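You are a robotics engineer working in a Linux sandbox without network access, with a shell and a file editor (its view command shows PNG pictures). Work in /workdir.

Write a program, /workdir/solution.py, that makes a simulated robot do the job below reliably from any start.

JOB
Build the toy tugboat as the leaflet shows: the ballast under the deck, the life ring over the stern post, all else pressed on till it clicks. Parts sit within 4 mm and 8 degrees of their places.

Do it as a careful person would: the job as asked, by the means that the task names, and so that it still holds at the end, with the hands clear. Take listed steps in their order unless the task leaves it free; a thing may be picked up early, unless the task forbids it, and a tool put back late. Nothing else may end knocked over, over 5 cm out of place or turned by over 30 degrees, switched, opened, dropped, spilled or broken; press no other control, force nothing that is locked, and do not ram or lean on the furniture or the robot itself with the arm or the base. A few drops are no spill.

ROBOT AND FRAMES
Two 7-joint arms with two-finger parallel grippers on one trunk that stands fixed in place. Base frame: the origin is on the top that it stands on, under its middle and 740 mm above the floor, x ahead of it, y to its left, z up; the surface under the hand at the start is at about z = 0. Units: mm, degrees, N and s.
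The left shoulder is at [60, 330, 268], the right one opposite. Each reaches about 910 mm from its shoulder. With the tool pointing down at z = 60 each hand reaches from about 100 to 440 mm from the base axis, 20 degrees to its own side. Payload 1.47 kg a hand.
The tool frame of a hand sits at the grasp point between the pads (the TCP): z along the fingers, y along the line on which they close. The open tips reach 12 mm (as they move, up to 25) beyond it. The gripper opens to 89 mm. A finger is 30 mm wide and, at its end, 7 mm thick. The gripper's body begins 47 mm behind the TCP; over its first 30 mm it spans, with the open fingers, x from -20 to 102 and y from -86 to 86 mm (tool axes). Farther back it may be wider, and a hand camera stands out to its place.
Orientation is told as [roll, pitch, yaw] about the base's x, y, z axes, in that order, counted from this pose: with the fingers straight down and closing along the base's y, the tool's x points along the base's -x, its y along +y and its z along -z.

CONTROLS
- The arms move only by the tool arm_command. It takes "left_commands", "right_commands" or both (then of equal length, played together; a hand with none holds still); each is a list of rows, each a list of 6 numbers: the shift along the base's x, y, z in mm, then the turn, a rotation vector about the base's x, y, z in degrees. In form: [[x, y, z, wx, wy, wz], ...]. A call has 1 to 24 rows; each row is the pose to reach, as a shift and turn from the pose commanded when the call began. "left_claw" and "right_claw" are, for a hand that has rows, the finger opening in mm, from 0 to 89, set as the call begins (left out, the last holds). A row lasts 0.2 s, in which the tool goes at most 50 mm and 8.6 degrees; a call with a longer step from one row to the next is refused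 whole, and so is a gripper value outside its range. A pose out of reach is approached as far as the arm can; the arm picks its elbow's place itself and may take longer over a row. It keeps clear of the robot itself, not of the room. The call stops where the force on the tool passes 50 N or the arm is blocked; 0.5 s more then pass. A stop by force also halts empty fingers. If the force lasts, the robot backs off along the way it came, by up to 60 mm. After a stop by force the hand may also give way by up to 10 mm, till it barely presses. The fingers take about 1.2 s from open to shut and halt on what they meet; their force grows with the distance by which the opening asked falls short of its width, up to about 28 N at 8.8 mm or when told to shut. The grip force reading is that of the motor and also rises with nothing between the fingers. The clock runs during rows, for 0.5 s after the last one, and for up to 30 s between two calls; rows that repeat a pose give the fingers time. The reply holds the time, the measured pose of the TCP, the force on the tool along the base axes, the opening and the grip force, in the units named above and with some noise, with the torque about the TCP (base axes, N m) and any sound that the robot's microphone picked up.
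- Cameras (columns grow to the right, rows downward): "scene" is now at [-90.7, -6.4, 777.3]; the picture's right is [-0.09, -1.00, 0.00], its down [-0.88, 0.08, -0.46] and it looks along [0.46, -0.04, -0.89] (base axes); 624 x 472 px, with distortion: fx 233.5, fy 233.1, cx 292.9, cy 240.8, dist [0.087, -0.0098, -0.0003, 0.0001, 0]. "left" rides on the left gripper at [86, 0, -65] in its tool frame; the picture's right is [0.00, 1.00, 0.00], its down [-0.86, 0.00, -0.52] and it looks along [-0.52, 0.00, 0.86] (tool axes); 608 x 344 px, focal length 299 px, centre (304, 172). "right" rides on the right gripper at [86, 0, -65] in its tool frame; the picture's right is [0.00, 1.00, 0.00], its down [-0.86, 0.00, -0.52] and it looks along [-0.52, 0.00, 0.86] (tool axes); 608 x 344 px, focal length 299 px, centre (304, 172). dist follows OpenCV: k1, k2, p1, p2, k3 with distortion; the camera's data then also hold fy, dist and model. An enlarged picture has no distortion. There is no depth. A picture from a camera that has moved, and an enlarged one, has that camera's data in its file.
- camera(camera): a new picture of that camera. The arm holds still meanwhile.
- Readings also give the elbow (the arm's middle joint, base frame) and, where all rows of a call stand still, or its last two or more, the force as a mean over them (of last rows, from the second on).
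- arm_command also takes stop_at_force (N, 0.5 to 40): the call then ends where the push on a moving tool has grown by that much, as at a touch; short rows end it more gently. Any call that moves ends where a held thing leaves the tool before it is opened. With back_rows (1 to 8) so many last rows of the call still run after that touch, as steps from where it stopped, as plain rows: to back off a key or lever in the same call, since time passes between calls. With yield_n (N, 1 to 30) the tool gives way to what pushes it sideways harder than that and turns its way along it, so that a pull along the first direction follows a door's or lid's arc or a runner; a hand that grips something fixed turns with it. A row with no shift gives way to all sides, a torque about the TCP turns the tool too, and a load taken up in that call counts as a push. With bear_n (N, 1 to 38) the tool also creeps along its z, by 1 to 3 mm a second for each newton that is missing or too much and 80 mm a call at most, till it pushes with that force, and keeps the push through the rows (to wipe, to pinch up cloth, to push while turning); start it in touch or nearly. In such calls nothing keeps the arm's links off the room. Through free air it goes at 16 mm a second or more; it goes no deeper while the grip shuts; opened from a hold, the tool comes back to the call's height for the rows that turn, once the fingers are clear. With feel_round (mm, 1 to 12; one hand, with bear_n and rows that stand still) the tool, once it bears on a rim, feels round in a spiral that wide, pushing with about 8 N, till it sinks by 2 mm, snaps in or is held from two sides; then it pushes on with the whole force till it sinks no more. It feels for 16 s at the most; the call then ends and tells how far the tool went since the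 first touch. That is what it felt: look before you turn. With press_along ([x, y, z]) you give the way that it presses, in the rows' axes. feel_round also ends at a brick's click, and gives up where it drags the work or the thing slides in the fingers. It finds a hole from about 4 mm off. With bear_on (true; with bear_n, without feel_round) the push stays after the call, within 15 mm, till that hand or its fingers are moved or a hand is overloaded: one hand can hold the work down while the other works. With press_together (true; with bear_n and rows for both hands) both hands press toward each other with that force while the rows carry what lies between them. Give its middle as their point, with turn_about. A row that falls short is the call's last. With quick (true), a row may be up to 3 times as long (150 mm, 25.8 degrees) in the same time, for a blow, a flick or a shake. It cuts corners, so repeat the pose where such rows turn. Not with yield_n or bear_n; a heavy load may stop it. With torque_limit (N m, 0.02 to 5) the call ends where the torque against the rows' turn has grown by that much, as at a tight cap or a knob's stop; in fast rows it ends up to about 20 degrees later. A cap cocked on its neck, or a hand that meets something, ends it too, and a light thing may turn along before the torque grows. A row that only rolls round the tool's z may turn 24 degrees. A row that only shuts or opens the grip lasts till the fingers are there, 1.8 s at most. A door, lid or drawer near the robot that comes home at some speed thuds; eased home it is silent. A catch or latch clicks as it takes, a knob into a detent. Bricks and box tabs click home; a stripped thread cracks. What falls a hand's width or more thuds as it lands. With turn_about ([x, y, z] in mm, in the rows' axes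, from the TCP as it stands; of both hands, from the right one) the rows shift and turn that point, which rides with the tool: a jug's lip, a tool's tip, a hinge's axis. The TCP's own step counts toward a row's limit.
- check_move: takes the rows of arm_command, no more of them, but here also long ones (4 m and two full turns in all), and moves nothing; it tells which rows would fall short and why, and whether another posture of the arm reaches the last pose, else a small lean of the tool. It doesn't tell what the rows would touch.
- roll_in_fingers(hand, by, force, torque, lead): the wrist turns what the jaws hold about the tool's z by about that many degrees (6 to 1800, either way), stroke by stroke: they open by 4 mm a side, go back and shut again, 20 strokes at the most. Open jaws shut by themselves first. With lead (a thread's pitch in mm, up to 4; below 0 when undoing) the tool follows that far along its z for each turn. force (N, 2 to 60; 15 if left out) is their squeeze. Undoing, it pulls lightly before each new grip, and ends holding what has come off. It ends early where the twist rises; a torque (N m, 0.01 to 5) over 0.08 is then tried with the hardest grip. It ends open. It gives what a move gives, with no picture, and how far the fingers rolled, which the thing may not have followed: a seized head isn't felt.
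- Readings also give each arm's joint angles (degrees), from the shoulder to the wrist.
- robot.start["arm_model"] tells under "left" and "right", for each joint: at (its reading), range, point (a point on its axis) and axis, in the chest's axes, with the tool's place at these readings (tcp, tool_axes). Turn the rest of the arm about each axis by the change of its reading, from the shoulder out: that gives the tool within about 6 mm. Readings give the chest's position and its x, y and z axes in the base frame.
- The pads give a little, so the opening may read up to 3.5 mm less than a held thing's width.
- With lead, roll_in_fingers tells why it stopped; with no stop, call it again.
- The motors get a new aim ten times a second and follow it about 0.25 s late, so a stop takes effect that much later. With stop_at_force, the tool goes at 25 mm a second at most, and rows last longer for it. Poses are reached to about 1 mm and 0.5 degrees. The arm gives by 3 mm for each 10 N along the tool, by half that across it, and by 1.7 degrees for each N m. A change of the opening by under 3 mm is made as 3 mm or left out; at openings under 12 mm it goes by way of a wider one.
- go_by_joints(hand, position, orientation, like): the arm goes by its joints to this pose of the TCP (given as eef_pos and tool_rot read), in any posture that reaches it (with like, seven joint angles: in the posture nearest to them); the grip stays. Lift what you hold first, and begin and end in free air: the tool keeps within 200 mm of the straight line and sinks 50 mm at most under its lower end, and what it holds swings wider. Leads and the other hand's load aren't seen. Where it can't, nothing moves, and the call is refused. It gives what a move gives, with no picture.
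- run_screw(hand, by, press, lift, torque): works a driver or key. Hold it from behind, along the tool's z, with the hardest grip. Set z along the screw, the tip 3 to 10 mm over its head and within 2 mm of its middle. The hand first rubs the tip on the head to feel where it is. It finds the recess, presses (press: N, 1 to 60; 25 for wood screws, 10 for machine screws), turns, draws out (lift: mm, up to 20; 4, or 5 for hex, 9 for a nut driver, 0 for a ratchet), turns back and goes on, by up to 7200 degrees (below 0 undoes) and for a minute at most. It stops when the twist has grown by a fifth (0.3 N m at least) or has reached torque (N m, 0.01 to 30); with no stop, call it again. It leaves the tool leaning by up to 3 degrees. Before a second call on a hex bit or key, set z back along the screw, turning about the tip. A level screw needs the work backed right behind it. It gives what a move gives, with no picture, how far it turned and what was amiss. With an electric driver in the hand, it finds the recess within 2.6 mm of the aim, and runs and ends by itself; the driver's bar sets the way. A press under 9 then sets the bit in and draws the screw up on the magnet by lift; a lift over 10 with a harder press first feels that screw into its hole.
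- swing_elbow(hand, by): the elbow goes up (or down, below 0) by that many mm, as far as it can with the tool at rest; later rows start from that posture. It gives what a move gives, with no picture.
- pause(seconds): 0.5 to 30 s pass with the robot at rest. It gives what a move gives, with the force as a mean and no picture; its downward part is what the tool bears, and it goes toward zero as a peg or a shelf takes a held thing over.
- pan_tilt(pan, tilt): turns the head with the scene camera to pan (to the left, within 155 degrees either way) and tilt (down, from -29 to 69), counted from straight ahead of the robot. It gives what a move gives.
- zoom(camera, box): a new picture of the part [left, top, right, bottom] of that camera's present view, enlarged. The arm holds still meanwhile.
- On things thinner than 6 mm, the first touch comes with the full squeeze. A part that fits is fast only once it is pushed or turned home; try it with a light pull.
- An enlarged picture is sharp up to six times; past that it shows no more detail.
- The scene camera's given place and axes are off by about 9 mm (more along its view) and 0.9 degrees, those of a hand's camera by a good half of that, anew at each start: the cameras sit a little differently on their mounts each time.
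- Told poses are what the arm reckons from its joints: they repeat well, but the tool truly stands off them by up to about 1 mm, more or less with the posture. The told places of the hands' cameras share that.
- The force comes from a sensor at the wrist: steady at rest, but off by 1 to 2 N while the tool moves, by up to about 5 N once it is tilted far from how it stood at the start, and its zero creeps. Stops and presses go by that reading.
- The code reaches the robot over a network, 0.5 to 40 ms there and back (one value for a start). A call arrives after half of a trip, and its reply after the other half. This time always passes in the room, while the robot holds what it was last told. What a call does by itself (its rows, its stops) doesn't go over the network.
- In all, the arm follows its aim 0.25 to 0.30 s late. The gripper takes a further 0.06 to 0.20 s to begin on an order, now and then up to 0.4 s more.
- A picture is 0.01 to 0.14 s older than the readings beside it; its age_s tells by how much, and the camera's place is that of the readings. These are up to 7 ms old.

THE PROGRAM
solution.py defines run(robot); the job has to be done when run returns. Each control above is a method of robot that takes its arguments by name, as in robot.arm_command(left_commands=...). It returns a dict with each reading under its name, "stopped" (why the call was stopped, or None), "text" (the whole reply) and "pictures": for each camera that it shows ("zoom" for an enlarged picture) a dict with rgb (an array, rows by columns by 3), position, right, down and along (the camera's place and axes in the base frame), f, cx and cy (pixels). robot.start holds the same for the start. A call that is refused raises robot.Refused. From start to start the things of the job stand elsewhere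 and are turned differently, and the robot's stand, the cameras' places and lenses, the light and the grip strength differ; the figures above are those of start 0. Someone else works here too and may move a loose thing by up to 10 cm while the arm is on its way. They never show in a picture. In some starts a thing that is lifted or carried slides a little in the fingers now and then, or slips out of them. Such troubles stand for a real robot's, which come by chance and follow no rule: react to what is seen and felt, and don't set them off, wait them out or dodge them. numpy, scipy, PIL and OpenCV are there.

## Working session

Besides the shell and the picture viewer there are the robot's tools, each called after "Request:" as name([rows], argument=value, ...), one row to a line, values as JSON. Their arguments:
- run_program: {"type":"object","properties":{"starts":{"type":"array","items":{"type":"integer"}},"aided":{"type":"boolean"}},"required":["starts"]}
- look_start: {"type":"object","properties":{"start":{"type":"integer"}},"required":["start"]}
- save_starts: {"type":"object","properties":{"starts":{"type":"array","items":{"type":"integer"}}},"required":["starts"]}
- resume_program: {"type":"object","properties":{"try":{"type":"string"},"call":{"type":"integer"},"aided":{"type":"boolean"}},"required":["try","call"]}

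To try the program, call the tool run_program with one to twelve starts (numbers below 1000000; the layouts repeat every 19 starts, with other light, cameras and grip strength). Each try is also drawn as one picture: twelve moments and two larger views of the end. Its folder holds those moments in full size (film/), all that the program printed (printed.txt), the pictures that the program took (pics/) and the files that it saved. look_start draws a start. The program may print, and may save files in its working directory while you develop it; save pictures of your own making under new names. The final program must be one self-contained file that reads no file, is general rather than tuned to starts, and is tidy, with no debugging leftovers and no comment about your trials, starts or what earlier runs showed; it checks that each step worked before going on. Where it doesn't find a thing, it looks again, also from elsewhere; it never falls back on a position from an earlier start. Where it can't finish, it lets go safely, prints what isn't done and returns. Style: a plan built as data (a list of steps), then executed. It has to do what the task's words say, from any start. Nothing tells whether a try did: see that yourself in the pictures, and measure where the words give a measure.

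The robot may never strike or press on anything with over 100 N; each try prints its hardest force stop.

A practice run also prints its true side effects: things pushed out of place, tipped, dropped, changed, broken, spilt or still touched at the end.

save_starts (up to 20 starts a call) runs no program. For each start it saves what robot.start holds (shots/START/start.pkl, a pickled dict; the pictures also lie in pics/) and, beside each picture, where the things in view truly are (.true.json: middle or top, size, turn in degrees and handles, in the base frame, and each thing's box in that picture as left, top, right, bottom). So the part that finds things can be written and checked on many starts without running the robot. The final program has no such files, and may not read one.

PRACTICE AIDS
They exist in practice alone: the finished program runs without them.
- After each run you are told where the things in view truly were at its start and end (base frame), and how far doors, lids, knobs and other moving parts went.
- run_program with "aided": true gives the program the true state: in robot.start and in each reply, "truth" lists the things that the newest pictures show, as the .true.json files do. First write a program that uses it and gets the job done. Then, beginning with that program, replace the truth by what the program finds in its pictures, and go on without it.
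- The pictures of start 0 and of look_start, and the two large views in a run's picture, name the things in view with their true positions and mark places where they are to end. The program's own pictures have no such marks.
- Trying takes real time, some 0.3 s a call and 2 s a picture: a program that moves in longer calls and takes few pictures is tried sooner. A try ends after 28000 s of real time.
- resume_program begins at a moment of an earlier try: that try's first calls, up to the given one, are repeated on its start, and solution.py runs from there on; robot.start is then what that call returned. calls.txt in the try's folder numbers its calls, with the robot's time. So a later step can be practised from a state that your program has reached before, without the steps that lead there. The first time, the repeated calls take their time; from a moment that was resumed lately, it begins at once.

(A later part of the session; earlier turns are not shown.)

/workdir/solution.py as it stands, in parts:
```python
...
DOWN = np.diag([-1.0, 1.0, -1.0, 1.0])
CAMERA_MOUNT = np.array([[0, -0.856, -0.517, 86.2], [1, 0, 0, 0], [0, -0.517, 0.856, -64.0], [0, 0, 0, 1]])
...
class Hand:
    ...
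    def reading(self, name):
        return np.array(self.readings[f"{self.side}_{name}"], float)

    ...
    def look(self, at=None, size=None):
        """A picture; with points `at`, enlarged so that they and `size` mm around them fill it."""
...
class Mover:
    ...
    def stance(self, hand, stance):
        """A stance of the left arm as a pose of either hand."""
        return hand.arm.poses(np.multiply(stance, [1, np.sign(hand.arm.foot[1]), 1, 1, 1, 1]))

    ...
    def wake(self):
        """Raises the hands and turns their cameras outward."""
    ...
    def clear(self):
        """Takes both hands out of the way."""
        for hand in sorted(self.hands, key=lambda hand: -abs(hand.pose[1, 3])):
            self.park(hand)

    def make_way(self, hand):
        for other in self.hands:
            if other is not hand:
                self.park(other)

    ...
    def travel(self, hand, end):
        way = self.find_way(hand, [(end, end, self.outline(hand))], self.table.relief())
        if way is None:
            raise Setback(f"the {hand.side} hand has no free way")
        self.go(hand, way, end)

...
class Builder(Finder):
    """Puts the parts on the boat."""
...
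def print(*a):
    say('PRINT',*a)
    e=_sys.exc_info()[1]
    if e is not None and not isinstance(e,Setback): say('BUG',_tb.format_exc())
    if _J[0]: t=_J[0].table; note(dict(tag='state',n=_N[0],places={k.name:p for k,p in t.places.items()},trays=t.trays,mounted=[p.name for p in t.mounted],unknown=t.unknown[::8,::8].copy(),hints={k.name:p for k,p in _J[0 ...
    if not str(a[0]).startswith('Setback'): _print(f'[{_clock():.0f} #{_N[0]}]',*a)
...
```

```bash
cd /workdir && cat src/[1-6]*.py > solution.py && cat >> solution.py <<'EOF'

def run(robot):
    b=Builder(robot); b.wake(); b.clear()
    for h in b.hands:
        A=[];Y=[];W=[]
        b.make_way(h)
        for st in ((400,-20,400,0,0,0),(400,-20,400,100,0,0),(400,-20,400,-100,0,0),(400,-20,400,-100,-30,0),(400,-20,400,60,25,0),(400,-20,400,0,-30,0)):
            b.travel(h,b.stance(h,st)); v=h.look()
            R=Rotation.from_euler('xyz',h.reading('tool_rot'),degrees=True).as_matrix()@DOWN[:3,:3]
            A.append(np.c_[R,np.eye(3)]); Y.append(v.told[:3,3]-h.reading('eef_pos'))
            W.append(Rotation.from_matrix(v.told[:3,:3]@CAMERA_MOUNT[:3,:3].T@R.T).as_rotvec(degrees=True))
        A=np.vstack(A);Y=np.concatenate(Y); x=np.linalg.lstsq(A,Y,rcond=None)[0]
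        print(h.side,'mount',x[:3].round(2),'bias',x[3:].round(2),'res',np.abs(A@x-Y).max().round(2),'turn',np.mean(W,0).round(2),np.std(W,0).round(2))
EOF
```

```text
(no output)
```

Request:
run_program(starts=[95,9,7], aided=true)

```text
start 95: the program ran to its end; ended at 74 s after 53 calls; force stops 0; side effects: none; picture: runs/025_start95/film.png
truly, at the start (base frame, mm): tugboat hull middle [209.0, -58.0, 33.0], turned -85.0 degrees; ballast block middle [194.0, 264.0, 13.0], turned -83.0 degrees; life ring middle [203.0, 188.0, 9.0], turned -83.0 degrees; tugboat deck middle [281.0, 210.0, 15.0], turned -83.0 degrees; tugboat cabin middle [281.0, -298.0, 20.0], turned -92.0 degrees; wheelhouse middle [278.0, -372.0, 19.0], turned -92.0 degrees; wheelhouse roof middle [276.0, -444.0, 13.0], turned -92.0 degrees; roof lamp middle [194.0, -439.0, 15.0], turned -92.0 degrees; tugboat funnel middle [199.0, -295.0, 29.0], turned -92.0 degrees; funnel top middle [196.0, -367.0, 11.0], turned -92.0 degrees; toy sailor middle [211.0, 128.0, 22.0], turned -83.0 degrees; tugboat leaflet middle [482.0, -39.0, 133.0], turned -98.0 degrees; deck tray middle [244.0, 205.0, 6.0], turned -83.0 degrees
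truly, at the end (base frame, mm): tugboat hull middle [209.0, -58.0, 33.0], turned -85.0 degrees; ballast block middle [194.0, 264.0, 13.0], turned -83.0 degrees; life ring middle [203.0, 188.0, 9.0], turned -83.0 degrees; tugboat deck middle [281.0, 210.0, 15.0], turned -83.0 degrees; tugboat cabin middle [281.0, -298.0, 20.0], turned -92.0 degrees; wheelhouse middle [278.0, -372.0, 19.0], turned -92.0 degrees; wheelhouse roof middle [276.0, -444.0, 13.0], turned -92.0 degrees; roof lamp middle [194.0, -439.0, 15.0], turned -92.0 degrees; tugboat funnel middle [199.0, -295.0, 29.0], turned -92.0 degrees; funnel top middle [196.0, -367.0, 11.0], turned -92.0 degrees; toy sailor middle [211.0, 128.0, 22.0], turned -83.0 degrees; tugboat leaflet middle [482.0, -39.0, 133.0], turned -98.0 degrees; yellow t-shirt middle [309.0, 450.0, 42.0], its own corners (two of the hem, then the upper outer ends) [[309.0, 523.0, 5.0], [323.0, 450.0, 5.0], [215.0, 396.0, 5.0], [394.0, 499.0, 5.0]], the middle of its top edge [300.0, 370.0, 11.0], 19% lying open
left mount [ 8.629e+01  1.000e-02 -6.424e+01] bias [ 0.03  0.92 -0.36] res 0.4 turn [-0.04 -0.05 -0.05] [0.02 0.03 0.06]
right mount [ 82.25  -0.1  -58.53] bias [ 0.25 -1.01 -0.49] res 0.36 turn [-0.07 -0.03 -0.06] [0.04 0.01 0.02]

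start 9: the program ran to its end; ended at 74 s after 52 calls; force stops 0; side effects: none; picture: runs/025_start9/film.png
truly, at the start (base frame, mm): tugboat hull middle [217.0, -81.0, 33.0], turned 76.0 degrees; ballast block middle [202.0, 268.0, 13.0], turned -93.0 degrees; life ring middle [198.0, 191.0, 9.0], turned -93.0 degrees; tugboat deck middle [278.0, 200.0, 15.0], turned -93.0 degrees; tugboat cabin middle [290.0, -318.0, 20.0], turned -90.0 degrees; wheelhouse middle [290.0, -392.0, 19.0], turned -90.0 degrees; wheelhouse roof middle [290.0, -464.0, 13.0], turned -90.0 degrees; roof lamp middle [208.0, -462.0, 15.0], turned -90.0 degrees; tugboat funnel middle [208.0, -318.0, 29.0], turned -90.0 degrees; funnel top middle [208.0, -390.0, 11.0], turned -90.0 degrees; toy sailor middle [195.0, 131.0, 22.0], turned -93.0 degrees; tugboat leaflet middle [475.0, -162.0, 133.0], turned -95.0 degrees; deck tray middle [240.0, 201.0, 6.0], turned -93.0 degrees
truly, at the end (base frame, mm): tugboat hull middle [217.0, -81.0, 33.0], turned 76.0 degrees; ballast block middle [202.0, 268.0, 13.0], turned -93.0 degrees; life ring middle [198.0, 191.0, 9.0], turned -93.0 degrees; tugboat deck middle [278.0, 200.0, 15.0], turned -93.0 degrees; tugboat cabin middle [290.0, -318.0, 20.0], turned -90.0 degrees; wheelhouse middle [290.0, -392.0, 19.0], turned -90.0 degrees; wheelhouse roof middle [290.0, -464.0, 13.0], turned -90.0 degrees; tugboat funnel middle [208.0, -318.0, 29.0], turned -90.0 degrees; toy sailor middle [195.0, 131.0, 22.0], turned -93.0 degrees; tugboat leaflet middle [475.0, -162.0, 133.0], turned -95.0 degrees; yellow t-shirt middle [309.0, 449.0, 42.0], its own corners (two of the hem, then the upper outer ends) [[309.0,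 523.0, 5.0], [323.0, 450.0, 5.0], [216.0, 396.0, 5.0], [394.0, 499.0, 5.0]], the middle of its top edge [300.0, 370.0, 11.0], 19% lying open
left mount [ 8.619e+01  6.000e-02 -6.464e+01] bias [-0.73  0.48 -0.97] res 0.29 turn [0.03 0.12 0.02] [0.02 0.03 0.05]
right mount [ 9.098e+01  6.000e-02 -6.161e+01] bias [ 0.91 -0.24 -0.19] res 0.34 turn [ 0.04  0.13 -0.  ] [0.05 0.03 0.03]

start 7: the program ran to its end; ended at 80 s after 53 calls; force stops 0; side effects: none; picture: runs/025_start7/film.png
truly, at the start (base frame, mm): tugboat hull middle [267.0, -94.0, 33.0], turned -173.0 degrees; ballast block middle [259.0, 285.0, 13.0], turned -98.0 degrees; life ring middle [249.0, 209.0, 9.0], turned -98.0 degrees; tugboat deck middle [330.0, 210.0, 15.0], turned -98.0 degrees; tugboat cabin middle [331.0, -268.0, 20.0], turned -89.0 degrees; wheelhouse middle [332.0, -342.0, 19.0], turned -89.0 degrees; wheelhouse roof middle [333.0, -414.0, 13.0], turned -89.0 degrees; tugboat funnel middle [249.0, -268.0, 29.0], turned -89.0 degrees; toy sailor middle [240.0, 149.0, 22.0], turned -98.0 degrees; tugboat leaflet middle [532.0, -163.0, 133.0], turned -90.0 degrees; cabin tray middle [292.0, -340.0, 6.0], turned -89.0 degrees; deck tray middle [292.0, 215.0, 6.0], turned -98.0 degrees
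truly, at the end (base frame, mm): tugboat hull middle [267.0, -94.0, 33.0], turned -173.0 degrees; ballast block middle [259.0, 285.0, 13.0], turned -98.0 degrees; life ring middle [249.0, 209.0, 9.0], turned -98.0 degrees; tugboat deck middle [330.0, 210.0, 15.0], turned -98.0 degrees; tugboat cabin middle [331.0, -268.0, 20.0], turned -89.0 degrees; wheelhouse middle [332.0, -342.0, 19.0], turned -89.0 degrees; wheelhouse roof middle [333.0, -414.0, 13.0], turned -89.0 degrees; roof lamp middle [251.0, -412.0, 15.0], turned -89.0 degrees; tugboat funnel middle [249.0, -268.0, 29.0], turned -89.0 degrees; funnel top middle [250.0, -340.0, 11.0], turned -89.0 degrees; toy sailor middle [240.0, 149.0, 22.0], turned -98.0 degrees; tugboat leaflet middle [532.0, -163.0, 133.0], turned -90.0 degrees; yellow t-shirt middle [359.0, 499.0, 42.0], its own corners (two of the hem, then the upper outer ends) [[359.0, 573.0, 5.0], [373.0, 500.0, 5.0], [266.0, 446.0, 5.0], [444.0, 549.0, 5.0]], the middle of its top edge [350.0, 420.0, 11.0], 19% lying open; cabin tray middle [292.0, -340.0, 6.0], turned -89.0 degrees; small washing basket middle [360.0, 500.0, 43.0], turned 180.0 degrees
left mount [ 8.629e+01 -8.000e-02 -6.484e+01] bias [-0.34  0.71 -1.02] res 0.23 turn [ 0.1 -0.  -0. ] [0.02 0.04 0.03]
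right mount [ 8.639e+01 -1.000e-02 -6.479e+01] bias [ 0.5  -0.76 -0.29] res 0.3 turn [ 0.1  -0.02 -0.01] [0.05 0.03 0.04]
```

```bash
cd /workdir && ls && wc -l src/*.py && cat build.sh && cat src/10_geometry.py src/20_toy.py
```

```text
build.sh
dev
mont.py
old
pics
runs
shots
show.py
solution.py
src
start0
  177 src/10_geometry.py
   96 src/20_toy.py
  300 src/30_vision.py
   91 src/34_colours.py
   57 src/36_relief.py
   73 src/38_arm.py
  178 src/40_hand.py
  162 src/42_planning.py
  127 src/50_table.py
  686 src/60_job.py
 1947 total
#!/bin/sh
# usage: build.sh [dev [drops shifts]]
cd /workdir
cat src/[1-6]*.py > solution.py
if [ "$1" = dev ]; then cat dev/dbg.py dev/hooks.py >> solution.py; fi
if [ -n "$2" ]; then echo "NDROP,NSHIFT=$2,$3" >> solution.py; cat dev/faults.py >> solution.py; fi
python3 -c "import solution" && rm -rf __pycache__
"""Builds the toy tugboat as the leaflet shows. Units: mm, degrees, N."""
from contextlib import suppress
from copy import copy
from dataclasses import dataclass, replace
from functools import cached_property, lru_cache, partial
from itertools import product

import cv2
import numpy as np
from scipy.ndimage import gaussian_filter1d, median_filter
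from scipy.spatial import ConvexHull
from scipy.spatial.transform import Rotation


# ---------------------------------------------------------------- geometry

def frame(position=(0, 0, 0), turn=(0, 0, 0)):
    """A 4 x 4 pose from a position and a rotation vector."""
    pose = np.eye(4)
    pose[:3, :3] = Rotation.from_rotvec(np.array(turn, float), degrees=True).as_matrix()
    pose[:3, 3] = position
    return pose


def level(x, y, z, yaw=0.0):
    return frame((x, y, z), (0, 0, yaw))


def inverse(pose):
    return np.linalg.inv(pose)


def carry(pose, points):
    """Points moved by a pose, or by each of many."""
    points = np.asarray(points, float) @ np.swapaxes(pose[..., :3, :3], -1, -2)
    return points + (pose[:3, 3] if pose.ndim == 2 else pose[:, None, :3, 3])


def shifted(pose, shift):
    return frame(shift) @ pose


def raised(pose, height):
    """A pose, or each of many, moved straight up."""
    return shifted(pose, (0, 0, height))


def turn_of(pose):
    return Rotation.from_matrix(pose[:3, :3]).as_rotvec(degrees=True)


def yaw_of(pose):
    return np.degrees(np.arctan2(pose[1, 0], pose[0, 0]))


def lean_of(pose):
    return np.degrees(np.arccos(np.clip(pose[2, 2], -1, 1)))


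def distance(a, b):
    return np.linalg.norm(a[:3, 3] - b[:3, 3])


def angle_between(a, b):
    return np.linalg.norm(turn_of(inverse(a) @ b))


def grid(*axes):
    return np.stack(np.meshgrid(*axes, indexing="ij"), -1).reshape(-1, len(axes)).astype(float)


def unit(vectors):
    return vectors / np.maximum(np.linalg.norm(vectors, axis=-1, keepdims=True), 1e-9)


def circle(radius, x=0.0, corners=24):
    angles = np.arange(corners) * 2 * np.pi / corners
    return np.c_[x + radius * np.cos(angles), radius * np.sin(angles)]


def oblong(length, width, radius, x=0.0, y=0.0):
    arcs = []
    for k, (sx, sy) in enumerate([(1, 1), (-1, 1), (-1, -1), (1, -1)]):
        angles = np.radians(90 * k + np.linspace(0, 90, 4))
        arcs.append(np.c_[x + sx * (length / 2 - radius) + radius * np.cos(angles),
                          y + sy * (width / 2 - radius) + radius * np.sin(angles)])
    return np.vstack(arcs)


def boat_line(stern, bow, width, shoulder):
    """The plan of hull and deck: a round stern and an elliptic bow."""
    fore, aft = np.radians(np.linspace(-90, 90, 15)), np.radians(np.linspace(90, 270, 11))
    half = width / 2
    return np.vstack([np.c_[shoulder + (bow - shoulder) * np.cos(fore), half * np.sin(fore)],
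                      np.c_[stern + half + half * np.cos(aft), half * np.sin(aft)]])


class Solid:
    """A convex body through rings at rising heights. Its outline and its creases show in pictures."""

    def __init__(self, rings, creases=(), outlined=True):
        count, n = len(rings), len(rings[0][0])
        self.points = np.vstack([np.c_[ring, np.full(n, z)] for ring, z in rings])
        grid = self.points.reshape(count, n, 3)
        ahead = np.roll(grid, -1, 1)
        sides = unit(np.cross(ahead[:-1] - grid[1:], ahead[1:] - grid[:-1]).reshape(-1, 3))
        self.normals = np.vstack([sides, [[0, 0, -1], [0, 0, 1]]])
        self.offsets = np.r_[(sides * grid[:-1].reshape(-1, 3)).sum(1), -rings[0][1], rings[-1][1]]
        edges, foot = [], (count - 1) * n
        for j in range(count):
            for i in range(n):
                k = j * n + i
                edges.append((k, j * n + (i + 1) % n, k - n if j else foot,
                              k if j < count - 1 else foot + 1, j in creases))
                if j < count - 1:
                    edges.append((k, k + n, j * n + (i - 1) % n, k, False))
        self.edges = np.array(edges, int)
        self.outlined = outlined

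    def lines(self, eye):
        front = self.normals @ eye > self.offsets
        a, b = front[self.edges[:, 2]], front[self.edges[:, 3]]
        return self.points[self.edges[((a != b) & self.outlined) | ((a | b) & (self.edges[:, 4] > 0)), :2]]

    def moved(self, shift):
        body = copy(self)
        body.points, body.offsets = self.points + shift, self.offsets + self.normals @ shift
        return body

    def hides(self, eye, points, margin):
        room = self.offsets + margin - self.normals @ eye
        rate = (points - eye) @ self.normals.T
        reach = room / np.where(np.abs(rate) < 1e-9, 1e-9, rate)
        return np.where(rate < 0, reach, 0).max(1) < np.minimum(np.where(rate >= 0, reach, 1).min(1), 1)


class Rim:
    """The edge of a hole in a thing's foot or in a face that looks up. A hollow has a floor."""

    def __init__(self, ring, z, floor=None):
        self.points, self.floor = np.c_[ring, np.full(len(ring), z)], floor

    def lines(self, eye):
        lines = np.stack([self.points, np.roll(self.points, -1, 0)], 1)
        height = self.points[0, 2]
        return lines if (eye[2] > height) == (height > 0) else lines[:0]

    def moved(self, shift):
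        return Rim(self.points[:, :2] + shift[:2], self.points[0, 2] + shift[2])

    def shows(self, eye, points):
        """Which points lie in an oblong hollow and are seen through its mouth."""
        low, high = self.points.min(0), self.points.max(0)
        mouth = points + (eye - points) * ((low[2] - points[:, 2:]) / np.maximum(eye[2] - points[:, 2:], 1))
        return (points[:, 2] < low[2]) & np.all([(p[:, :2] > low[:2]) & (p[:, :2] < high[:2])
                                                 for p in (points, mouth)], (0, 2))


def solids(shape):
    return [body for body in shape if isinstance(body, Solid)]


def prism(ring, low, high, **options):
    return Solid([(ring, low), (ring, high)], **options)


def turned(profile, x=0.0, **options):
    return Solid([(circle(radius, x), z) for radius, z in profile], **options)


def peg(radius, low, high, x=0.0):
    return turned([(radius, low), (radius, high - 1.1), (radius - 1.1, high)], x)


def stud(length, width, low, high, x=0.0):
    return prism(oblong(length, width, 1, x), low, high, creases=(1,))


# ---------------------------------------------------------------- the toy
# A thing's frame lies in the middle of its foot, x toward the bow. The hull's lies under its well.

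ONE_WAY, TWO_WAYS, ANY_WAY = (0,), (0, 180), tuple(range(0, 360, 15))
UPRIGHT, ON_END, ON_SIDE, UPSIDE_DOWN = (0, 0, 0), (0, 90, 0), (90, 0, 0), (180, 0, 0)
TRAY_FLOOR = 4.2


@dataclass(frozen=True)
class Grip:
    """An upright strip of a part, from `low` to `high`, on which the pads may close at these yaws."""
    width: float
    low: float
    high: float
    yaws: tuple = ANY_WAY
    x: float = 0.0


@dataclass(frozen=True, eq=False)
class Thing:
    name: str
    shape: list
    tones: tuple
    same_at: tuple = ONE_WAY     # the yaws at which it is the same
    rests: tuple = (UPRIGHT,)    # the turns in which it can lie
    grips: tuple = ()
    seat: tuple = (0, 0, 0)      # its place on the hull
    entry: float = 0.0           # how high above its seat it meets what guides it there
    clicks: bool = True
    steepest: float = 31.0       # how far the tool may lean as it puts it on its seat
    motley: float = 0.4          # the share of it that may show other colours than its tones

    @cached_property
    def points(self):
        return np.vstack([body.points for body in solids(self.shape)])

    @cached_property
    def height(self):
        return self.points[:, 2].max()

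    @cached_property
    def middle(self):
        return np.array([0, 0, self.height / 2])

    @cached_property
    def lyings(self):
        """Its poses at rest over the origin, but for those that only repeat another."""
        poses = []
        for rest in self.rests:
            lying = frame(turn=rest) @ frame(-self.middle)
            lying = raised(lying, -carry(lying, self.points)[:, 2].min())
            on_axis = rest in (UPRIGHT, UPSIDE_DOWN)
            span = 360 // len(self.same_at) if on_axis else 360
            poses += [level(0, 0, 0, yaw) @ lying for yaw in range(0, span, 15)]
        return poses


TRAY = Thing("tray", [prism(oblong(230, 170, 13), 0, 11, creases=(1,)),
                      Rim(oblong(223, 163, 10), 11, floor=TRAY_FLOOR)], ("mint",), TWO_WAYS)
HULL = Thing("hull", [prism(boat_line(-96, 100, 84, 11), 33.2, 35.7),
                      prism(boat_line(-94, 98, 82, 11), 0, 33, outlined=False),
                      Rim(oblong(60, 40, 0.05), 35.7, floor=16), peg(6, 35.7, 66, -64), peg(3.9, 35.7, 58, 58)],
             ("red",), motley=0.7)
BALLAST = Thing("ballast", [Solid([(oblong(56, 36, 0.5), 0), (oblong(58, 38, 1.5), 1), (oblong(58, 38, 1.5), 7.5),
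                                   (oblong(56, 36, 0.5), 8.5)]), peg(7, 8.5, 18.5)],
                ("grey",), TWO_WAYS, (UPRIGHT, ON_SIDE, UPSIDE_DOWN),
                (Grip(14, 9.4, 17.5), Grip(38, 1.2, 7.5, TWO_WAYS)), (0, 0, 16), 20, clicks=False, steepest=16)
DECK = Thing("deck", [prism(boat_line(-82, 80, 54, 9), 0, 8.3, creases=(1,)), Rim(circle(6.6, -64), 8.3),
                      Rim(circle(4.5, 58), 8.3), peg(5.9, 8.3, 20, -32), stud(29.6, 21.6, 8.3, 14, 12)],
             ("wood", "pale"), ONE_WAY, (UPRIGHT,),
             (Grip(54, 1, 8.3, TWO_WAYS, -12), Grip(21.6, 9, 14, TWO_WAYS, 12)), (0, 0, 36.2), 30)
FUNNEL = Thing("funnel", [turned([(12, 0), (12, 42.2)], creases=(0,)), peg(8, 42.2, 49), Rim(circle(6.4), 0)],
               ("yellow",), ANY_WAY, (UPRIGHT, ON_END, UPSIDE_DOWN), (Grip(24, 4, 42),), (-32, 0, 45), 12)
CABIN = Thing("cabin", [prism(oblong(48, 42, 4.6), 0, 26, creases=(0, 1)), stud(23.8, 15.7, 26, 32),
                        Rim(oblong(31, 23, 1), 0)],
              ("white",), TWO_WAYS, (UPRIGHT, ON_END, ON_SIDE, UPSIDE_DOWN),
              (Grip(42, 6, 26, TWO_WAYS), Grip(48, 6, 26, (90, 270))), (12, 0, 45), 6)
SAILOR = Thing("sailor", [turned([(9, 0), (9, 16.8), (5, 22)]), turned([(5, 22), (7, 26), (7, 31)], outlined=False),
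                          turned([(7.4, 31), (8.3, 33.3), (7.3, 36)], creases=(2,))],
               ("navy", "white"), ANY_WAY, (UPRIGHT, ON_END), (Grip(18, 4, 16.8),), (58, 0, 45), 13)
RING = Thing("life ring", [turned([(13.8, 0), (16, 2.2), (16, 7.4), (13.8, 9.6)])],
             ("orange",), ANY_WAY, (UPRIGHT,), (Grip(31, 0.9, 7.4),), (-64, 0, 45), 21, clicks=False)
FUNNEL_TOP = Thing("funnel top", [turned([(13, 0), (13, 14)], creases=(1,)), Rim(circle(8.4), 14)],
                   ("black",), ANY_WAY, (UPRIGHT, ON_END), (Grip(25.4, 2, 14),), (-32, 0, 87), 7)
WHEELHOUSE = Thing("wheelhouse", [prism(oblong(36, 34, 3.8), 0, 24, creases=(0, 1)), stud(24, 15.9, 24, 30),
                                  Rim(oblong(25, 17, 1), 0)],
                   ("blue",), TWO_WAYS, (UPRIGHT, ON_END, ON_SIDE, UPSIDE_DOWN),
                   (Grip(34, 6, 24, TWO_WAYS), Grip(36, 6, 24, (90, 270))), (12, 0, 71), 6)
ROOF = Thing("roof", [prism(oblong(44, 40, 6), 0, 9.5, creases=(1,)), peg(3.9, 9.5, 18)],
             ("red",), TWO_WAYS, (UPRIGHT, ON_END, ON_SIDE),
             (Grip(40, 1.5, 9.5, TWO_WAYS), Grip(44, 1.5, 9.5, (90, 270))), (12, 0, 95), 6)
LAMP = Thing("lamp", [turned([(8, 0), (8, 15.5), (6.6, 20)], creases=(0, 2)), Rim(circle(4.5), 0)],
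             ("green",), ANY_WAY, (UPRIGHT, ON_END, UPSIDE_DOWN), (Grip(16, 3, 15.5),), (12, 0, 105), 8)
EYES_AT, EYES_APART = (7.2, 29.0), 44    # the sailor's eyes: their radius and height, and the degrees between them
PARTS = (BALLAST, DECK, FUNNEL, CABIN, SAILOR, RING, FUNNEL_TOP, WHEELHOUSE, ROOF, LAMP)
```

```bash
cd /workdir && cat src/30_vision.py src/34_colours.py src/36_relief.py
```

```text
# ---------------------------------------------------------------- measuring in pictures

DOWN = np.diag([-1.0, 1.0, -1.0, 1.0])
CAMERA_MOUNT = np.array([[0, -0.856, -0.517, 86.2], [1, 0, 0, 0], [0, -0.517, 0.856, -64.0], [0, 0, 0, 1]])
FINGER_WIDTH = 30.0
FIXED = 1e-4    # the spread of a measure that a fit may not change


def finger_reach(gap):
    """How far the finger tips reach beyond the TCP; the fingers swing on links of 55 mm."""
    return np.sqrt(55.0 ** 2 - (gap / 2 - 9.0) ** 2) - 30.0


def finger_shapes(gap):
    """Both fingers in the tool's frame, a little larger than they are but for their pads."""
    tip = finger_reach(gap)
    return [Solid([(oblong(FINGER_WIDTH + 3, thick, 0.3, 0, side * (gap / 2 + 0.8 + thick / 2)), tip - back)
                   for thick, back in ((42, 75), (9, -1.5))]) for side in (-1, 1)]


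class View:
    """A hand camera's picture. The hand's `mount` corrects the place that the robot tells."""

    def __init__(self, picture, hand):
        self.hand, self.gap = hand, hand.gap
        self.rgb = picture["rgb"]
        self.lab = cv2.cvtColor(self.rgb.astype(np.float32) / 255, cv2.COLOR_RGB2Lab)
        self.f, self.centre = picture["f"], np.array([picture["cx"], picture["cy"]]) - 0.5
        self.told = np.eye(4)
        self.told[:3, :3] = Rotation.from_matrix(
            np.c_[picture["right"], picture["down"], picture["along"]]).as_matrix()
        self.told[:3, 3] = picture["position"]
        self.tool = self.told @ inverse(CAMERA_MOUNT)

    @property
    def pose(self):
        return self.told @ self.hand.mount

    @property
    def fingers(self):
        return finger_shapes(self.gap), self.tool

    def project(self, points):
        local = carry(inverse(self.pose), points)
        return local[..., :2] / np.maximum(local[..., 2:], 1.0) * self.f + self.centre

    def rays(self, pixels):
        flat = (np.asarray(pixels, float) - self.centre) / self.f
        return np.concatenate([flat, np.ones_like(flat[..., :1])], -1)

    def point_at(self, pixel, height):
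        eye, ray = self.pose[:3, 3], self.pose[:3, :3] @ self.rays(pixel)
        return eye + ray * (height - eye[2]) / min(ray[2], -0.05)

    def inside(self, pixels, border=0):
        return ((pixels >= border) & (pixels <= np.array(self.rgb.shape[1::-1]) - 1 - border)).all(-1)

    def scale(self, pose):
        """Pixels to the millimetre at a thing."""
        return self.f / max(carry(inverse(self.pose), pose[:3, 3])[2], 60.0)

    def hidden(self, points, things, margin=0.3):
        hidden = np.zeros(len(points), bool)
        for shape, pose in things:
            back = inverse(pose)
            eye, local = carry(back, self.pose[:3, 3]), carry(back, points)
            covered = np.any([body.hides(eye, local, margin) for body in solids(shape)], 0)
            for body in shape:
                if isinstance(body, Rim) and body.floor is not None:
                    covered &= ~body.shows(eye, local)
            hidden |= covered
        return hidden

    def outline(self, shape, pose, others=(), step=1.5):
        """Points on a thing's visible edges, in its own frame, with their pixels and the edges' normals."""
        eye = carry(inverse(pose), self.pose[:3, 3])
        lines = np.vstack([body.lines(eye) for body in shape])
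        ends = np.cumsum(np.linalg.norm(lines[:, 1] - lines[:, 0], axis=1))
        marks = np.arange(step / 2, ends[-1], step)
        index = np.searchsorted(ends, marks)
        along = unit(lines[index, 1] - lines[index, 0])
        points = lines[index, 1] - along * (ends[index] - marks)[:, None]
        placed = carry(pose, points)
        pixels = self.project(placed)
        normals = unit(self.project(carry(pose, points + 0.1 * along)) - pixels)[:, ::-1] * [1, -1]
        keep = (self.inside(pixels, 4) & ~self.hidden(placed, [(shape, pose)], -0.25)
                & ~self.hidden(placed, [self.fingers, *others]))
        return points[keep], pixels[keep], normals[keep]

    def edges(self, pixels, normals, reach):
        """How far along each normal the likeliest edge lies, and how clear it is (0: none)."""
        steps = np.arange(-reach - 4, reach + 4.01, 0.5)
        profile = 0
        for side in (-1.5, 0, 1.5):
            grid = (pixels + side * normals[:, ::-1] * [1, -1])[:, None] + steps[:, None] * normals[:, None]
            profile = profile + cv2.remap(self.lab, grid.astype(np.float32), None, cv2.INTER_CUBIC,
                                          borderMode=cv2.BORDER_REPLICATE) / 3
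        slope = 2 * np.linalg.norm(gaussian_filter1d(profile, 1.8, axis=1, order=1), axis=2)
        peaks = ((slope >= np.roll(slope, 1, 1)) & (slope > np.roll(slope, -1, 1))
                 & (np.abs(steps) <= reach) & (slope > 0.9))
        merit = peaks * np.sqrt(slope) * np.exp(-0.5 * (steps / (0.6 * reach)) ** 2)
        rows, best = np.arange(len(pixels)), np.clip(merit.argmax(1), 1, len(steps) - 2)
        before, at, after = (slope[rows, best + k] for k in (-1, 0, 1))
        offsets = steps[best] + 0.25 * (before - after) / np.minimum(before - 2 * at + after, -1e-6)
        clear = (merit.max(1) > 0) * np.minimum(at / 5, 1)
        return np.where(clear > 0, offsets, 0), clear

    def match(self, shape, pose, others, reach):
        """Model points with the planes of sight (camera axes) in which the picture shows their edges."""
        points, pixels, normals = self.outline(shape, pose, others)
        if not len(points):
            return points, points, np.zeros(0)
        offsets, weights = self.edges(pixels, normals, max(1.5, reach * self.scale(pose)))
        found = pixels + offsets[:, None] * normals
        return points, unit(np.cross(self.rays(found), self.rays(found + normals[:, ::-1] * [1, -1]))), weights

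    def align(self, shape, pose, others, reach):
        """The shift of up to `reach` mm, in pixels, that lays the most of an outline on edges, and its score."""
        _, pixels, normals = self.outline(shape, pose, others, step=2.0)
        if len(pixels) < 10:
            return np.zeros(2), 0.0
        shrink = min(1.0, 1.4 / self.scale(pose))
        small = cv2.GaussianBlur(cv2.resize(self.lab, None, fx=shrink, fy=shrink, interpolation=cv2.INTER_AREA),
                                 (0, 0), 0.8) * np.float32([0.6, 1, 1])
        span = int(reach * self.scale(pose) * shrink) + 1
        slopes = [np.pad(np.gradient(small, axis=axis), ((span, span + 1), (span, span + 1), (0, 0)))
                  for axis in (1, 0)]
        score = np.zeros((2 * span + 1, 2 * span + 1))
        for (u, v), (nu, nv) in zip(np.round((pixels + 0.5) * shrink - 0.5).astype(int), normals):
            gu, gv = (slope[v:v + 2 * span + 1, u:u + 2 * span + 1] for slope in slopes)
            across = np.linalg.norm(gu * nu + gv * nv, axis=2) - np.linalg.norm(gu * nv - gv * nu, axis=2)
            score += np.tanh(across / 3)
        v, u = np.unravel_index(score.argmax(), score.shape)
        return (np.array([u, v]) - span) / shrink, score.max() / len(pixels)

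    def slide(self, pose, shift, normal=(0, 0, 1)):
        """The pose moved within a plane so that it shifts by so many pixels."""
        eye = self.pose[:3, 3]
        ray = self.pose[:3, :3] @ self.rays(self.project(pose[:3, 3]) + shift)
        return shifted(pose, eye + ray * ((pose[:3, 3] - eye) @ normal) / (ray @ normal) - pose[:3, 3])


def motion_rows(planes, points, basis):
    """How the distances of points from planes grow as the points shift and turn in a basis."""
    axes = basis[:3, :3]
    return np.c_[planes @ axes, np.cross(points - basis[:3, 3], planes) @ axes * np.pi / 180]


def fit(views, shape, pose, spread, others=(), basis=None, prior=None, reaches=(2.5, 1.5, 1.0, 0.6), mount=None):
    """Fits a thing's edges to pictures. Gives its pose and the share of its outline that lies on edges.

    `spread` tells how far it may be off `prior` along and about the axes of `basis`; with `mount`, the
    same for the camera on its hand, which is then corrected as well."""
    prior = pose if prior is None else prior
    basis = prior if basis is None else basis
    hand = views[0].hand
    stiffness = 1 / np.r_[spread, mount if mount is not None else np.full(6, FIXED)] ** 2
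    share = 0.0
    for reach in np.maximum(reaches, 1.0 / max(view.scale(pose) for view in views)):
        matches = [view.match(shape, pose, others, reach) for view in views]
        if sum(len(points) for points, _, _ in matches) < 12:
            return pose, 0.0
        for _ in range(4):
            moved = pose @ inverse(prior) @ basis
            rows, errors = [], []
            for view, (points, planes, _) in zip(views, matches):
                camera, placed = view.pose, carry(pose, points)
                planes = planes @ camera[:3, :3].T
                rows.append(np.c_[motion_rows(planes, placed, moved), -motion_rows(planes, placed, camera)])
                errors.append(((placed - camera[:3, 3]) * planes).sum(1))
            rows, errors = np.vstack(rows), np.concatenate(errors)
            clear = np.concatenate([weights for _, _, weights in matches])
            weights = clear / (1 + (3 * errors / reach) ** 2) / 0.3 ** 2
            off = inverse(basis) @ moved
            strain = np.r_[off[:3, 3], turn_of(off), np.zeros(6)]
            if mount is not None:
                strain[6:] = np.r_[hand.mount[:3, 3], turn_of(hand.mount)]
            step = -np.linalg.solve(rows.T * weights @ rows + np.diag(stiffness),
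                                    rows.T * weights @ errors + stiffness * strain)
            pose = moved @ frame(step[:3], step[3:6]) @ inverse(moved) @ pose
            if mount is not None:
                hand.mount = hand.mount @ frame(step[6:9], step[9:])
        share = np.mean((clear > 0) & (np.abs(errors) < 0.8 * reach))
    return pose, share


def best_of(fits):
    return max(fits, key=lambda found: found[1])


def likeliest(views, thing, fits, others):
    """Of fits that show a thing from different sides, the one that explains the most edges."""
    return max(fits, key=lambda found: (found[1] - 0.6) * sum(len(view.outline(thing.shape, found[0], others)[0])
                                                              for view in views))


def pivoted(thing, pose, turn):
    """A thing's pose after a turn about its middle."""
    middle = carry(pose, thing.middle)
    return frame(middle, turn) @ shifted(pose, -middle)


def flattened(thing, pose, floor):
    """The pose at rest on the floor that comes nearest to a pose."""
    middle = carry(pose, thing.middle)
    lying = min((lying @ level(0, 0, 0, yaw) for lying in thing.lyings for yaw in thing.same_at),
                key=lambda lying: angle_between(lying, pose))
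    return level(*middle[:2], floor(middle), turn_of(pose @ inverse(lying))[2]) @ lying


def fit_on_floor(views, thing, pose, others):
    spins = lean_of(pose) > 1 or thing.same_at is not ANY_WAY
    return fit(views, thing.shape, pose, [5, 5, FIXED, FIXED, FIXED, 5 if spins else FIXED], others,
               frame(carry(pose, thing.middle)), reaches=(4, 2.5, 1.5, 1.0, 0.6))


def measure(view, thing, pose, others, reach=8.0):
    """A thing's pose when it has slid or turned a little on what it rests on, and the share that fits."""
    return fit_on_floor([view], thing, view.slide(pose, view.align(thing.shape, pose, others, reach)[0]), others)


def measure_widely(view, thing, pose, others, reach=20.0, span=15):
    """The same for a thing that may be farther off, and turned by up to `span`."""
    found = measure(view, thing, pose, others)
    if found[1] > 0.8:
        return found
    return best_of([found, *(measure(view, thing, pivoted(thing, pose, (0, 0, yaw)), others, reach)
                             for yaw in range(-span, span + 1, 5))])


def measure_freely(views, thing, guess, others, floor):
    """A thing's pose however it leans, from pictures taken on several sides, and the share that fits."""
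    def aligned(pose, reach):
        middle, total, normal, moment = carry(pose, thing.middle), 0, 1e-3 * np.eye(3), 0
        for view in views:
            shift, score = view.align(thing.shape, pose, others, reach)
            ray = unit(view.pose[:3, :3] @ view.rays(view.project(middle) + shift))
            across = max(score, 0) * (np.eye(3) - np.outer(ray, ray))
            total, normal, moment = total + score, normal + across, moment + across @ (view.pose[:3, 3] - middle)
        return shifted(pose, np.linalg.solve(normal, moment)), total

    def best(poses, reach, count):
        return [pose for pose, _ in sorted((aligned(pose, reach) for pose in poses), key=lambda a: -a[1])[:count]]

    shift = carry(guess, thing.middle)
    guesses = best([guess, *(shifted(lying, shift - carry(lying, thing.middle)) for lying in thing.lyings)], 20, 6)
    for step in (16, 8):
        turns = [(0, 0, 0), (0, 0, -step / 2), (0, 0, step / 2), *np.c_[circle(step, corners=6), np.zeros(6)]]
        guesses = [best([pivoted(thing, guess, turn) for turn in turns], step / 2, 1)[0] for guess in guesses]
    fits = [fit(views, thing.shape, guess, [5, 5, 5, 10, 10, 10], others, frame(carry(guess, thing.middle)),
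                reaches=(5, 4, 2.5, 1.5, 1.0, 0.6)) for guess in guesses]
    free = likeliest(views, thing, fits, others)
    flat = fit_on_floor(views, thing, flattened(thing, free[0], floor), others)
    return flat if flat[1] > free[1] - 0.05 else free


def trace(view, thing, pose):
    """Where a thing's outline lies best on edges, within a hand's width of a pose and turned a little from it."""
    poses = [pivoted(thing, pose, (0, 0, yaw)) for yaw in ((0,) if thing.same_at is ANY_WAY else range(-48, 49, 6))]
    pose, (shift, _) = max(((pose, view.align(thing.shape, pose, (), 110)) for pose in poses), key=lambda a: a[1][1])
    return view.slide(pose, shift)


def measure_slip(view, thing, pose, others):
    """A held part's pose and the share that fits. It may have slid down, or moved any way between the pads."""
    def best_fit(guesses, spread, axes):
        guesses = sorted(guesses, key=lambda guess: -view.align(thing.shape, guess, others, 0.5)[1])
        return best_of(fit([view], thing.shape, guess, spread, others, shifted(axes, carry(guess, thing.middle)))
                       for guess in (pose, *guesses[:3]))

    spin = 3 if thing is BALLAST else FIXED
    slid = best_fit([raised(pose, slip) for slip in range(-14, 15)], [FIXED, FIXED, 2, FIXED, FIXED, spin], np.eye(4))
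    if slid[1] > 0.88:
        return slid
    axes = frame(turn=turn_of(view.tool))
    pads = shifted(axes, view.tool[:3, 3] + (finger_reach(view.gap) - 8) * axes[:3, 2])
    moved = best_fit([pads @ frame((x, 0, z), (0, pivot, 0)) @ inverse(pads) @ pose
                      for x, z, pivot in grid((-3, 0, 3), range(-9, 10, 3), (-16, -8, 0, 8, 16))],
                     [1, 0.1, 2, FIXED, 4, spin], axes)
    return moved if moved[1] > slid[1] + 0.08 else slid


def gaze(view, pose, others):
    """The yaw at which the sailor's two dark eyes look, or None if the picture doesn't show both."""
    radius, height = EYES_AT
    eye = view.pose[:3, 3] - pose[:3, 3]
    yaws = np.degrees(np.arctan2(eye[1], eye[0])) + np.arange(-70, 71)
    band = grid(np.radians(yaws), height + np.arange(-1.5, 1.1, 0.25))
    points = pose[:3, 3] + np.c_[radius * np.cos(band[:, 0]), radius * np.sin(band[:, 0]), band[:, 1]]
    light = cv2.remap(view.lab[..., 0], view.project(points).astype(np.float32)[None], None, cv2.INTER_LINEAR)
    light = gaussian_filter1d(light.reshape(len(yaws), -1), 2, axis=0)
    dark = (1 - light / (median_filter(light, (41, 1), mode="reflect") + 1)).max(1)
    dark[view.hidden(points, [view.fingers, *others]).reshape(len(yaws), -1).any(1)] = 0
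    both = np.minimum(dark[:-EYES_APART], dark[EYES_APART:])
    if both.max() < 0.3:
        return None
    side = 1 if both.argmax() < len(both) / 2 else -1
    nearer = np.abs(yaws - yaws[both.argmax() + EYES_APART * (side > 0)]) <= 14
    return np.average(yaws, weights=nearer * (dark > 0.6 * dark[nearer].max())) - side * EYES_APART / 2

# ---------------------------------------------------------------- telling things by their colour

# A tone is log(red / green), log(blue / green) and log(brightness), counted from the table's wood nearby.
TONES = {
    "wood": (0, 0, 0), "mint": (-0.32, 0.12, 0), "pale": (-0.12, 0.2, 0),
    "red": (1.0, 0.2, -0.5), "orange": (0.38, -0.52, -0.3), "yellow": (-0.03, -0.65, -0.1),
    "green": (-0.7, -0.2, -0.35), "blue": (-0.62, 0.57, -0.1), "navy": (-0.45, 0.71, -1.0),
    "white": (-0.16, 0.29, 0.4), "grey": (-0.2, 0.34, -0.35), "black": (-0.26, 0.22, -1.1),
}


def colour_masks(view):
    """For each tone, the pixels of a whole picture that come nearest to it."""
    red, green, blue = np.moveaxis(np.log(cv2.GaussianBlur(view.rgb.astype(np.float32), (0, 0), 0.8) + 4), -1, 0)
    tones = np.dstack([red - green, blue - green, (red + green + blue) / 3])
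    wood = np.float32([0.18, -0.32])
    for width in (0.06, 0.04, 0.03):
        likeness = np.exp(-0.5 * (((tones[..., :2] - wood) / width) ** 2).sum(2)) + 1e-12
        wood = np.clip((likeness[..., None] * tones[..., :2]).sum((0, 1)) / likeness.sum(), (0.1, -0.45), (0.3, -0.24))
    tones[..., :2] -= wood
    lit = sum(np.exp(-0.5 * (((tones[..., :2] - TONES[name][:2]) / 0.05) ** 2).sum(2)) for name in ("wood", "mint"))
    lit = (lit + 1e-4).astype(np.float32)
    tones[..., 2] -= cv2.GaussianBlur(lit * tones[..., 2], (0, 0), 20) / cv2.GaussianBlur(lit, (0, 0), 20)
    nearest = np.argmin([(((tones - tone) * [1, 1, 0.3]) ** 2).sum(2) for tone in TONES.values()], 0)
    return {name: nearest == k for k, name in enumerate(TONES)}


def morph(mask, operation, radius):
    size = 2 * max(1, round(radius)) + 1
    return cv2.morphologyEx(mask.astype(np.uint8), operation, cv2.getStructuringElement(cv2.MORPH_ELLIPSE, (size, size))) > 0


def patches(mask, least):
    """The outlines of a mask's patches that cover at least so many pixels."""
    outlines, _ = cv2.findContours(mask.astype(np.uint8), cv2.RETR_EXTERNAL, cv2.CHAIN_APPROX_SIMPLE)
    return [outline for outline in map(cv2.convexHull, outlines) if cv2.contourArea(outline) >= least]


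def centre_of(outline):
    moments = cv2.moments(outline)
    return np.array([moments["m10"], moments["m01"]]) / max(moments["m00"], 1e-6)


class Sight:
    """A whole picture sorted by colour. Its ground is the table with the trays and the hull."""

    def __init__(self, view):
        self.view, self.masks = view, colour_masks(view)
        ground = morph(self.masks["wood"] | self.masks["mint"] | self.masks["red"], cv2.MORPH_CLOSE, 2)
        _, labels, stats, _ = cv2.connectedComponentsWithStats(ground.astype(np.uint8))
        self.ground = ground & (stats[labels, cv2.CC_STAT_AREA] > ground.size / 10)
        self.scale = view.f / view.pose[2, 3]

    def filled(self, outlines):
        mask = np.zeros(self.ground.shape, np.uint8)
        for outline in outlines:
            cv2.fillConvexPoly(mask, outline, 1)
        return mask > 0

    def mask_of(self, thing):
        mask = np.any([self.masks[tone] for tone in thing.tones], 0)
        if thing is DECK:
            trays = self.filled(patches(self.mask_of(TRAY), 6000 * self.scale ** 2))
            return morph(mask & trays, cv2.MORPH_OPEN, 6 * self.scale)
        if len(thing.tones) > 1:
            mask = morph(mask, cv2.MORPH_CLOSE, 7 * self.scale)
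        return morph(mask, cv2.MORPH_OPEN, 1)

    def sightings(self, thing, floor):
        """Poses in which a thing would cover a patch of its colour on the ground, with scores; the best first."""
        view, mask, found = self.view, self.mask_of(thing), []
        for patch in patches(mask, 0.3 * np.prod(np.ptp(thing.points, axis=0)[1:]) * self.scale ** 2):
            inner = self.filled([patch])
            around = morph(inner, cv2.MORPH_DILATE, 2 + 7 * self.scale) & ~morph(inner, cv2.MORPH_DILATE, 2)
            trust = min(1.0, self.ground[around].mean() + 0.2) * min(1.0, mask[inner].mean() + thing.motley)
            if trust < 0.6:
                continue
            patch = cv2.convexHull((patch.reshape(-1, 1, 2) + circle(1, corners=8)).reshape(-1, 2).astype(np.float32))
            centre = centre_of(patch)
            place = view.point_at(centre, thing.height / 2)
            for lying in thing.lyings:
                pose = shifted(lying, (*place[:2], floor(place)))
                cover = cv2.convexHull(view.project(carry(pose, thing.points)).astype(np.float32))
                shift = centre - centre_of(cover)
                common, _ = cv2.intersectConvexConvex(cover + shift.astype(np.float32), patch)
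                overlap = common / (cv2.contourArea(cover) + cv2.contourArea(patch) - common)
                score = trust * overlap * (1.0 if lean_of(pose) < 1 else 0.9)
                if score > 0.5:
                    found.append((score, view.slide(pose, shift)))
        return sorted(found, key=lambda sighting: -sighting[0])

# ---------------------------------------------------------------- what stands in the way

TALLEST = 280.0    # the height taken for whatever no picture has shown to be free
MAP_CORNER, MAP_CELLS, CELL = np.array([-210.0, -840.0]), (760, 1120), 1.5


def carve(sights):
    """How high unknown things may stand: space is free where a camera saw through it to the ground."""
    step, levels = 8, np.arange(10.0, TALLEST, 20.0)
    axes = [corner + CELL * step * (np.arange(cells // step) + 0.5) for corner, cells in zip(MAP_CORNER, MAP_CELLS)]
    points = grid(*axes, levels)
    taken = np.ones(len(points), bool)
    for sight in sights:
        clear = morph(sight.ground, cv2.MORPH_CLOSE, 28 * sight.scale)
        pixels = sight.view.project(points)
        seen = np.flatnonzero(sight.view.inside(pixels))
        columns, rows = pixels[seen].round().astype(int).T
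        taken[seen[clear[rows, columns]]] = False
    heights = 20.0 * np.cumprod(taken.reshape(len(axes[0]), len(axes[1]), -1), axis=2).sum(2)
    return np.kron(heights, np.ones((step, step))).astype(np.float32)


class Relief:
    """Heights over the table: as they are, and spread sideways by 10 and by 30 mm."""

    def __init__(self, unknown, things):
        self.exact = unknown.copy()
        for thing, pose in things:
            for body in thing.shape:
                if isinstance(body, Solid) or body.floor is not None:
                    self.paint(body, carry(pose, body.points))
        self.spread = cv2.dilate(self.exact, cv2.getStructuringElement(cv2.MORPH_ELLIPSE, (15, 15)))
        self.wide = cv2.dilate(self.spread, cv2.getStructuringElement(cv2.MORPH_ELLIPSE, (27, 27)))

    def paint(self, body, points):
        cells = (points[:, :2] - MAP_CORNER) / CELL
        low = np.clip(cells.min(0).astype(int), 0, MAP_CELLS)
        high = np.clip(cells.max(0).astype(int) + 1, 0, MAP_CELLS)
        window = self.exact[low[0]:high[0], low[1]:high[1]]
        planes = ConvexHull(cells).equations
        middles = grid(*(np.arange(a, b) + 0.5 for a, b in zip(low, high)))
        covered = (middles @ planes[:, :2].T + planes[:, 2] <= 0).all(1).reshape(window.shape)
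        top = points[:, 2].max()
        if isinstance(body, Solid):
            window[covered] = np.maximum(window[covered], top)
        else:
            window[covered & (window <= top + 0.5)] = body.floor

    @staticmethod
    def under(heights, points):
        cells = np.clip(((points[..., :2] - MAP_CORNER) / CELL).astype(int), 0, np.array(MAP_CELLS) - 1)
        return heights[cells[..., 0], cells[..., 1]]

    def headroom(self, heights, points):
        """By how much each set of points stays above the heights."""
        return (points[..., 2] - self.under(heights, points)).min(-1)
```

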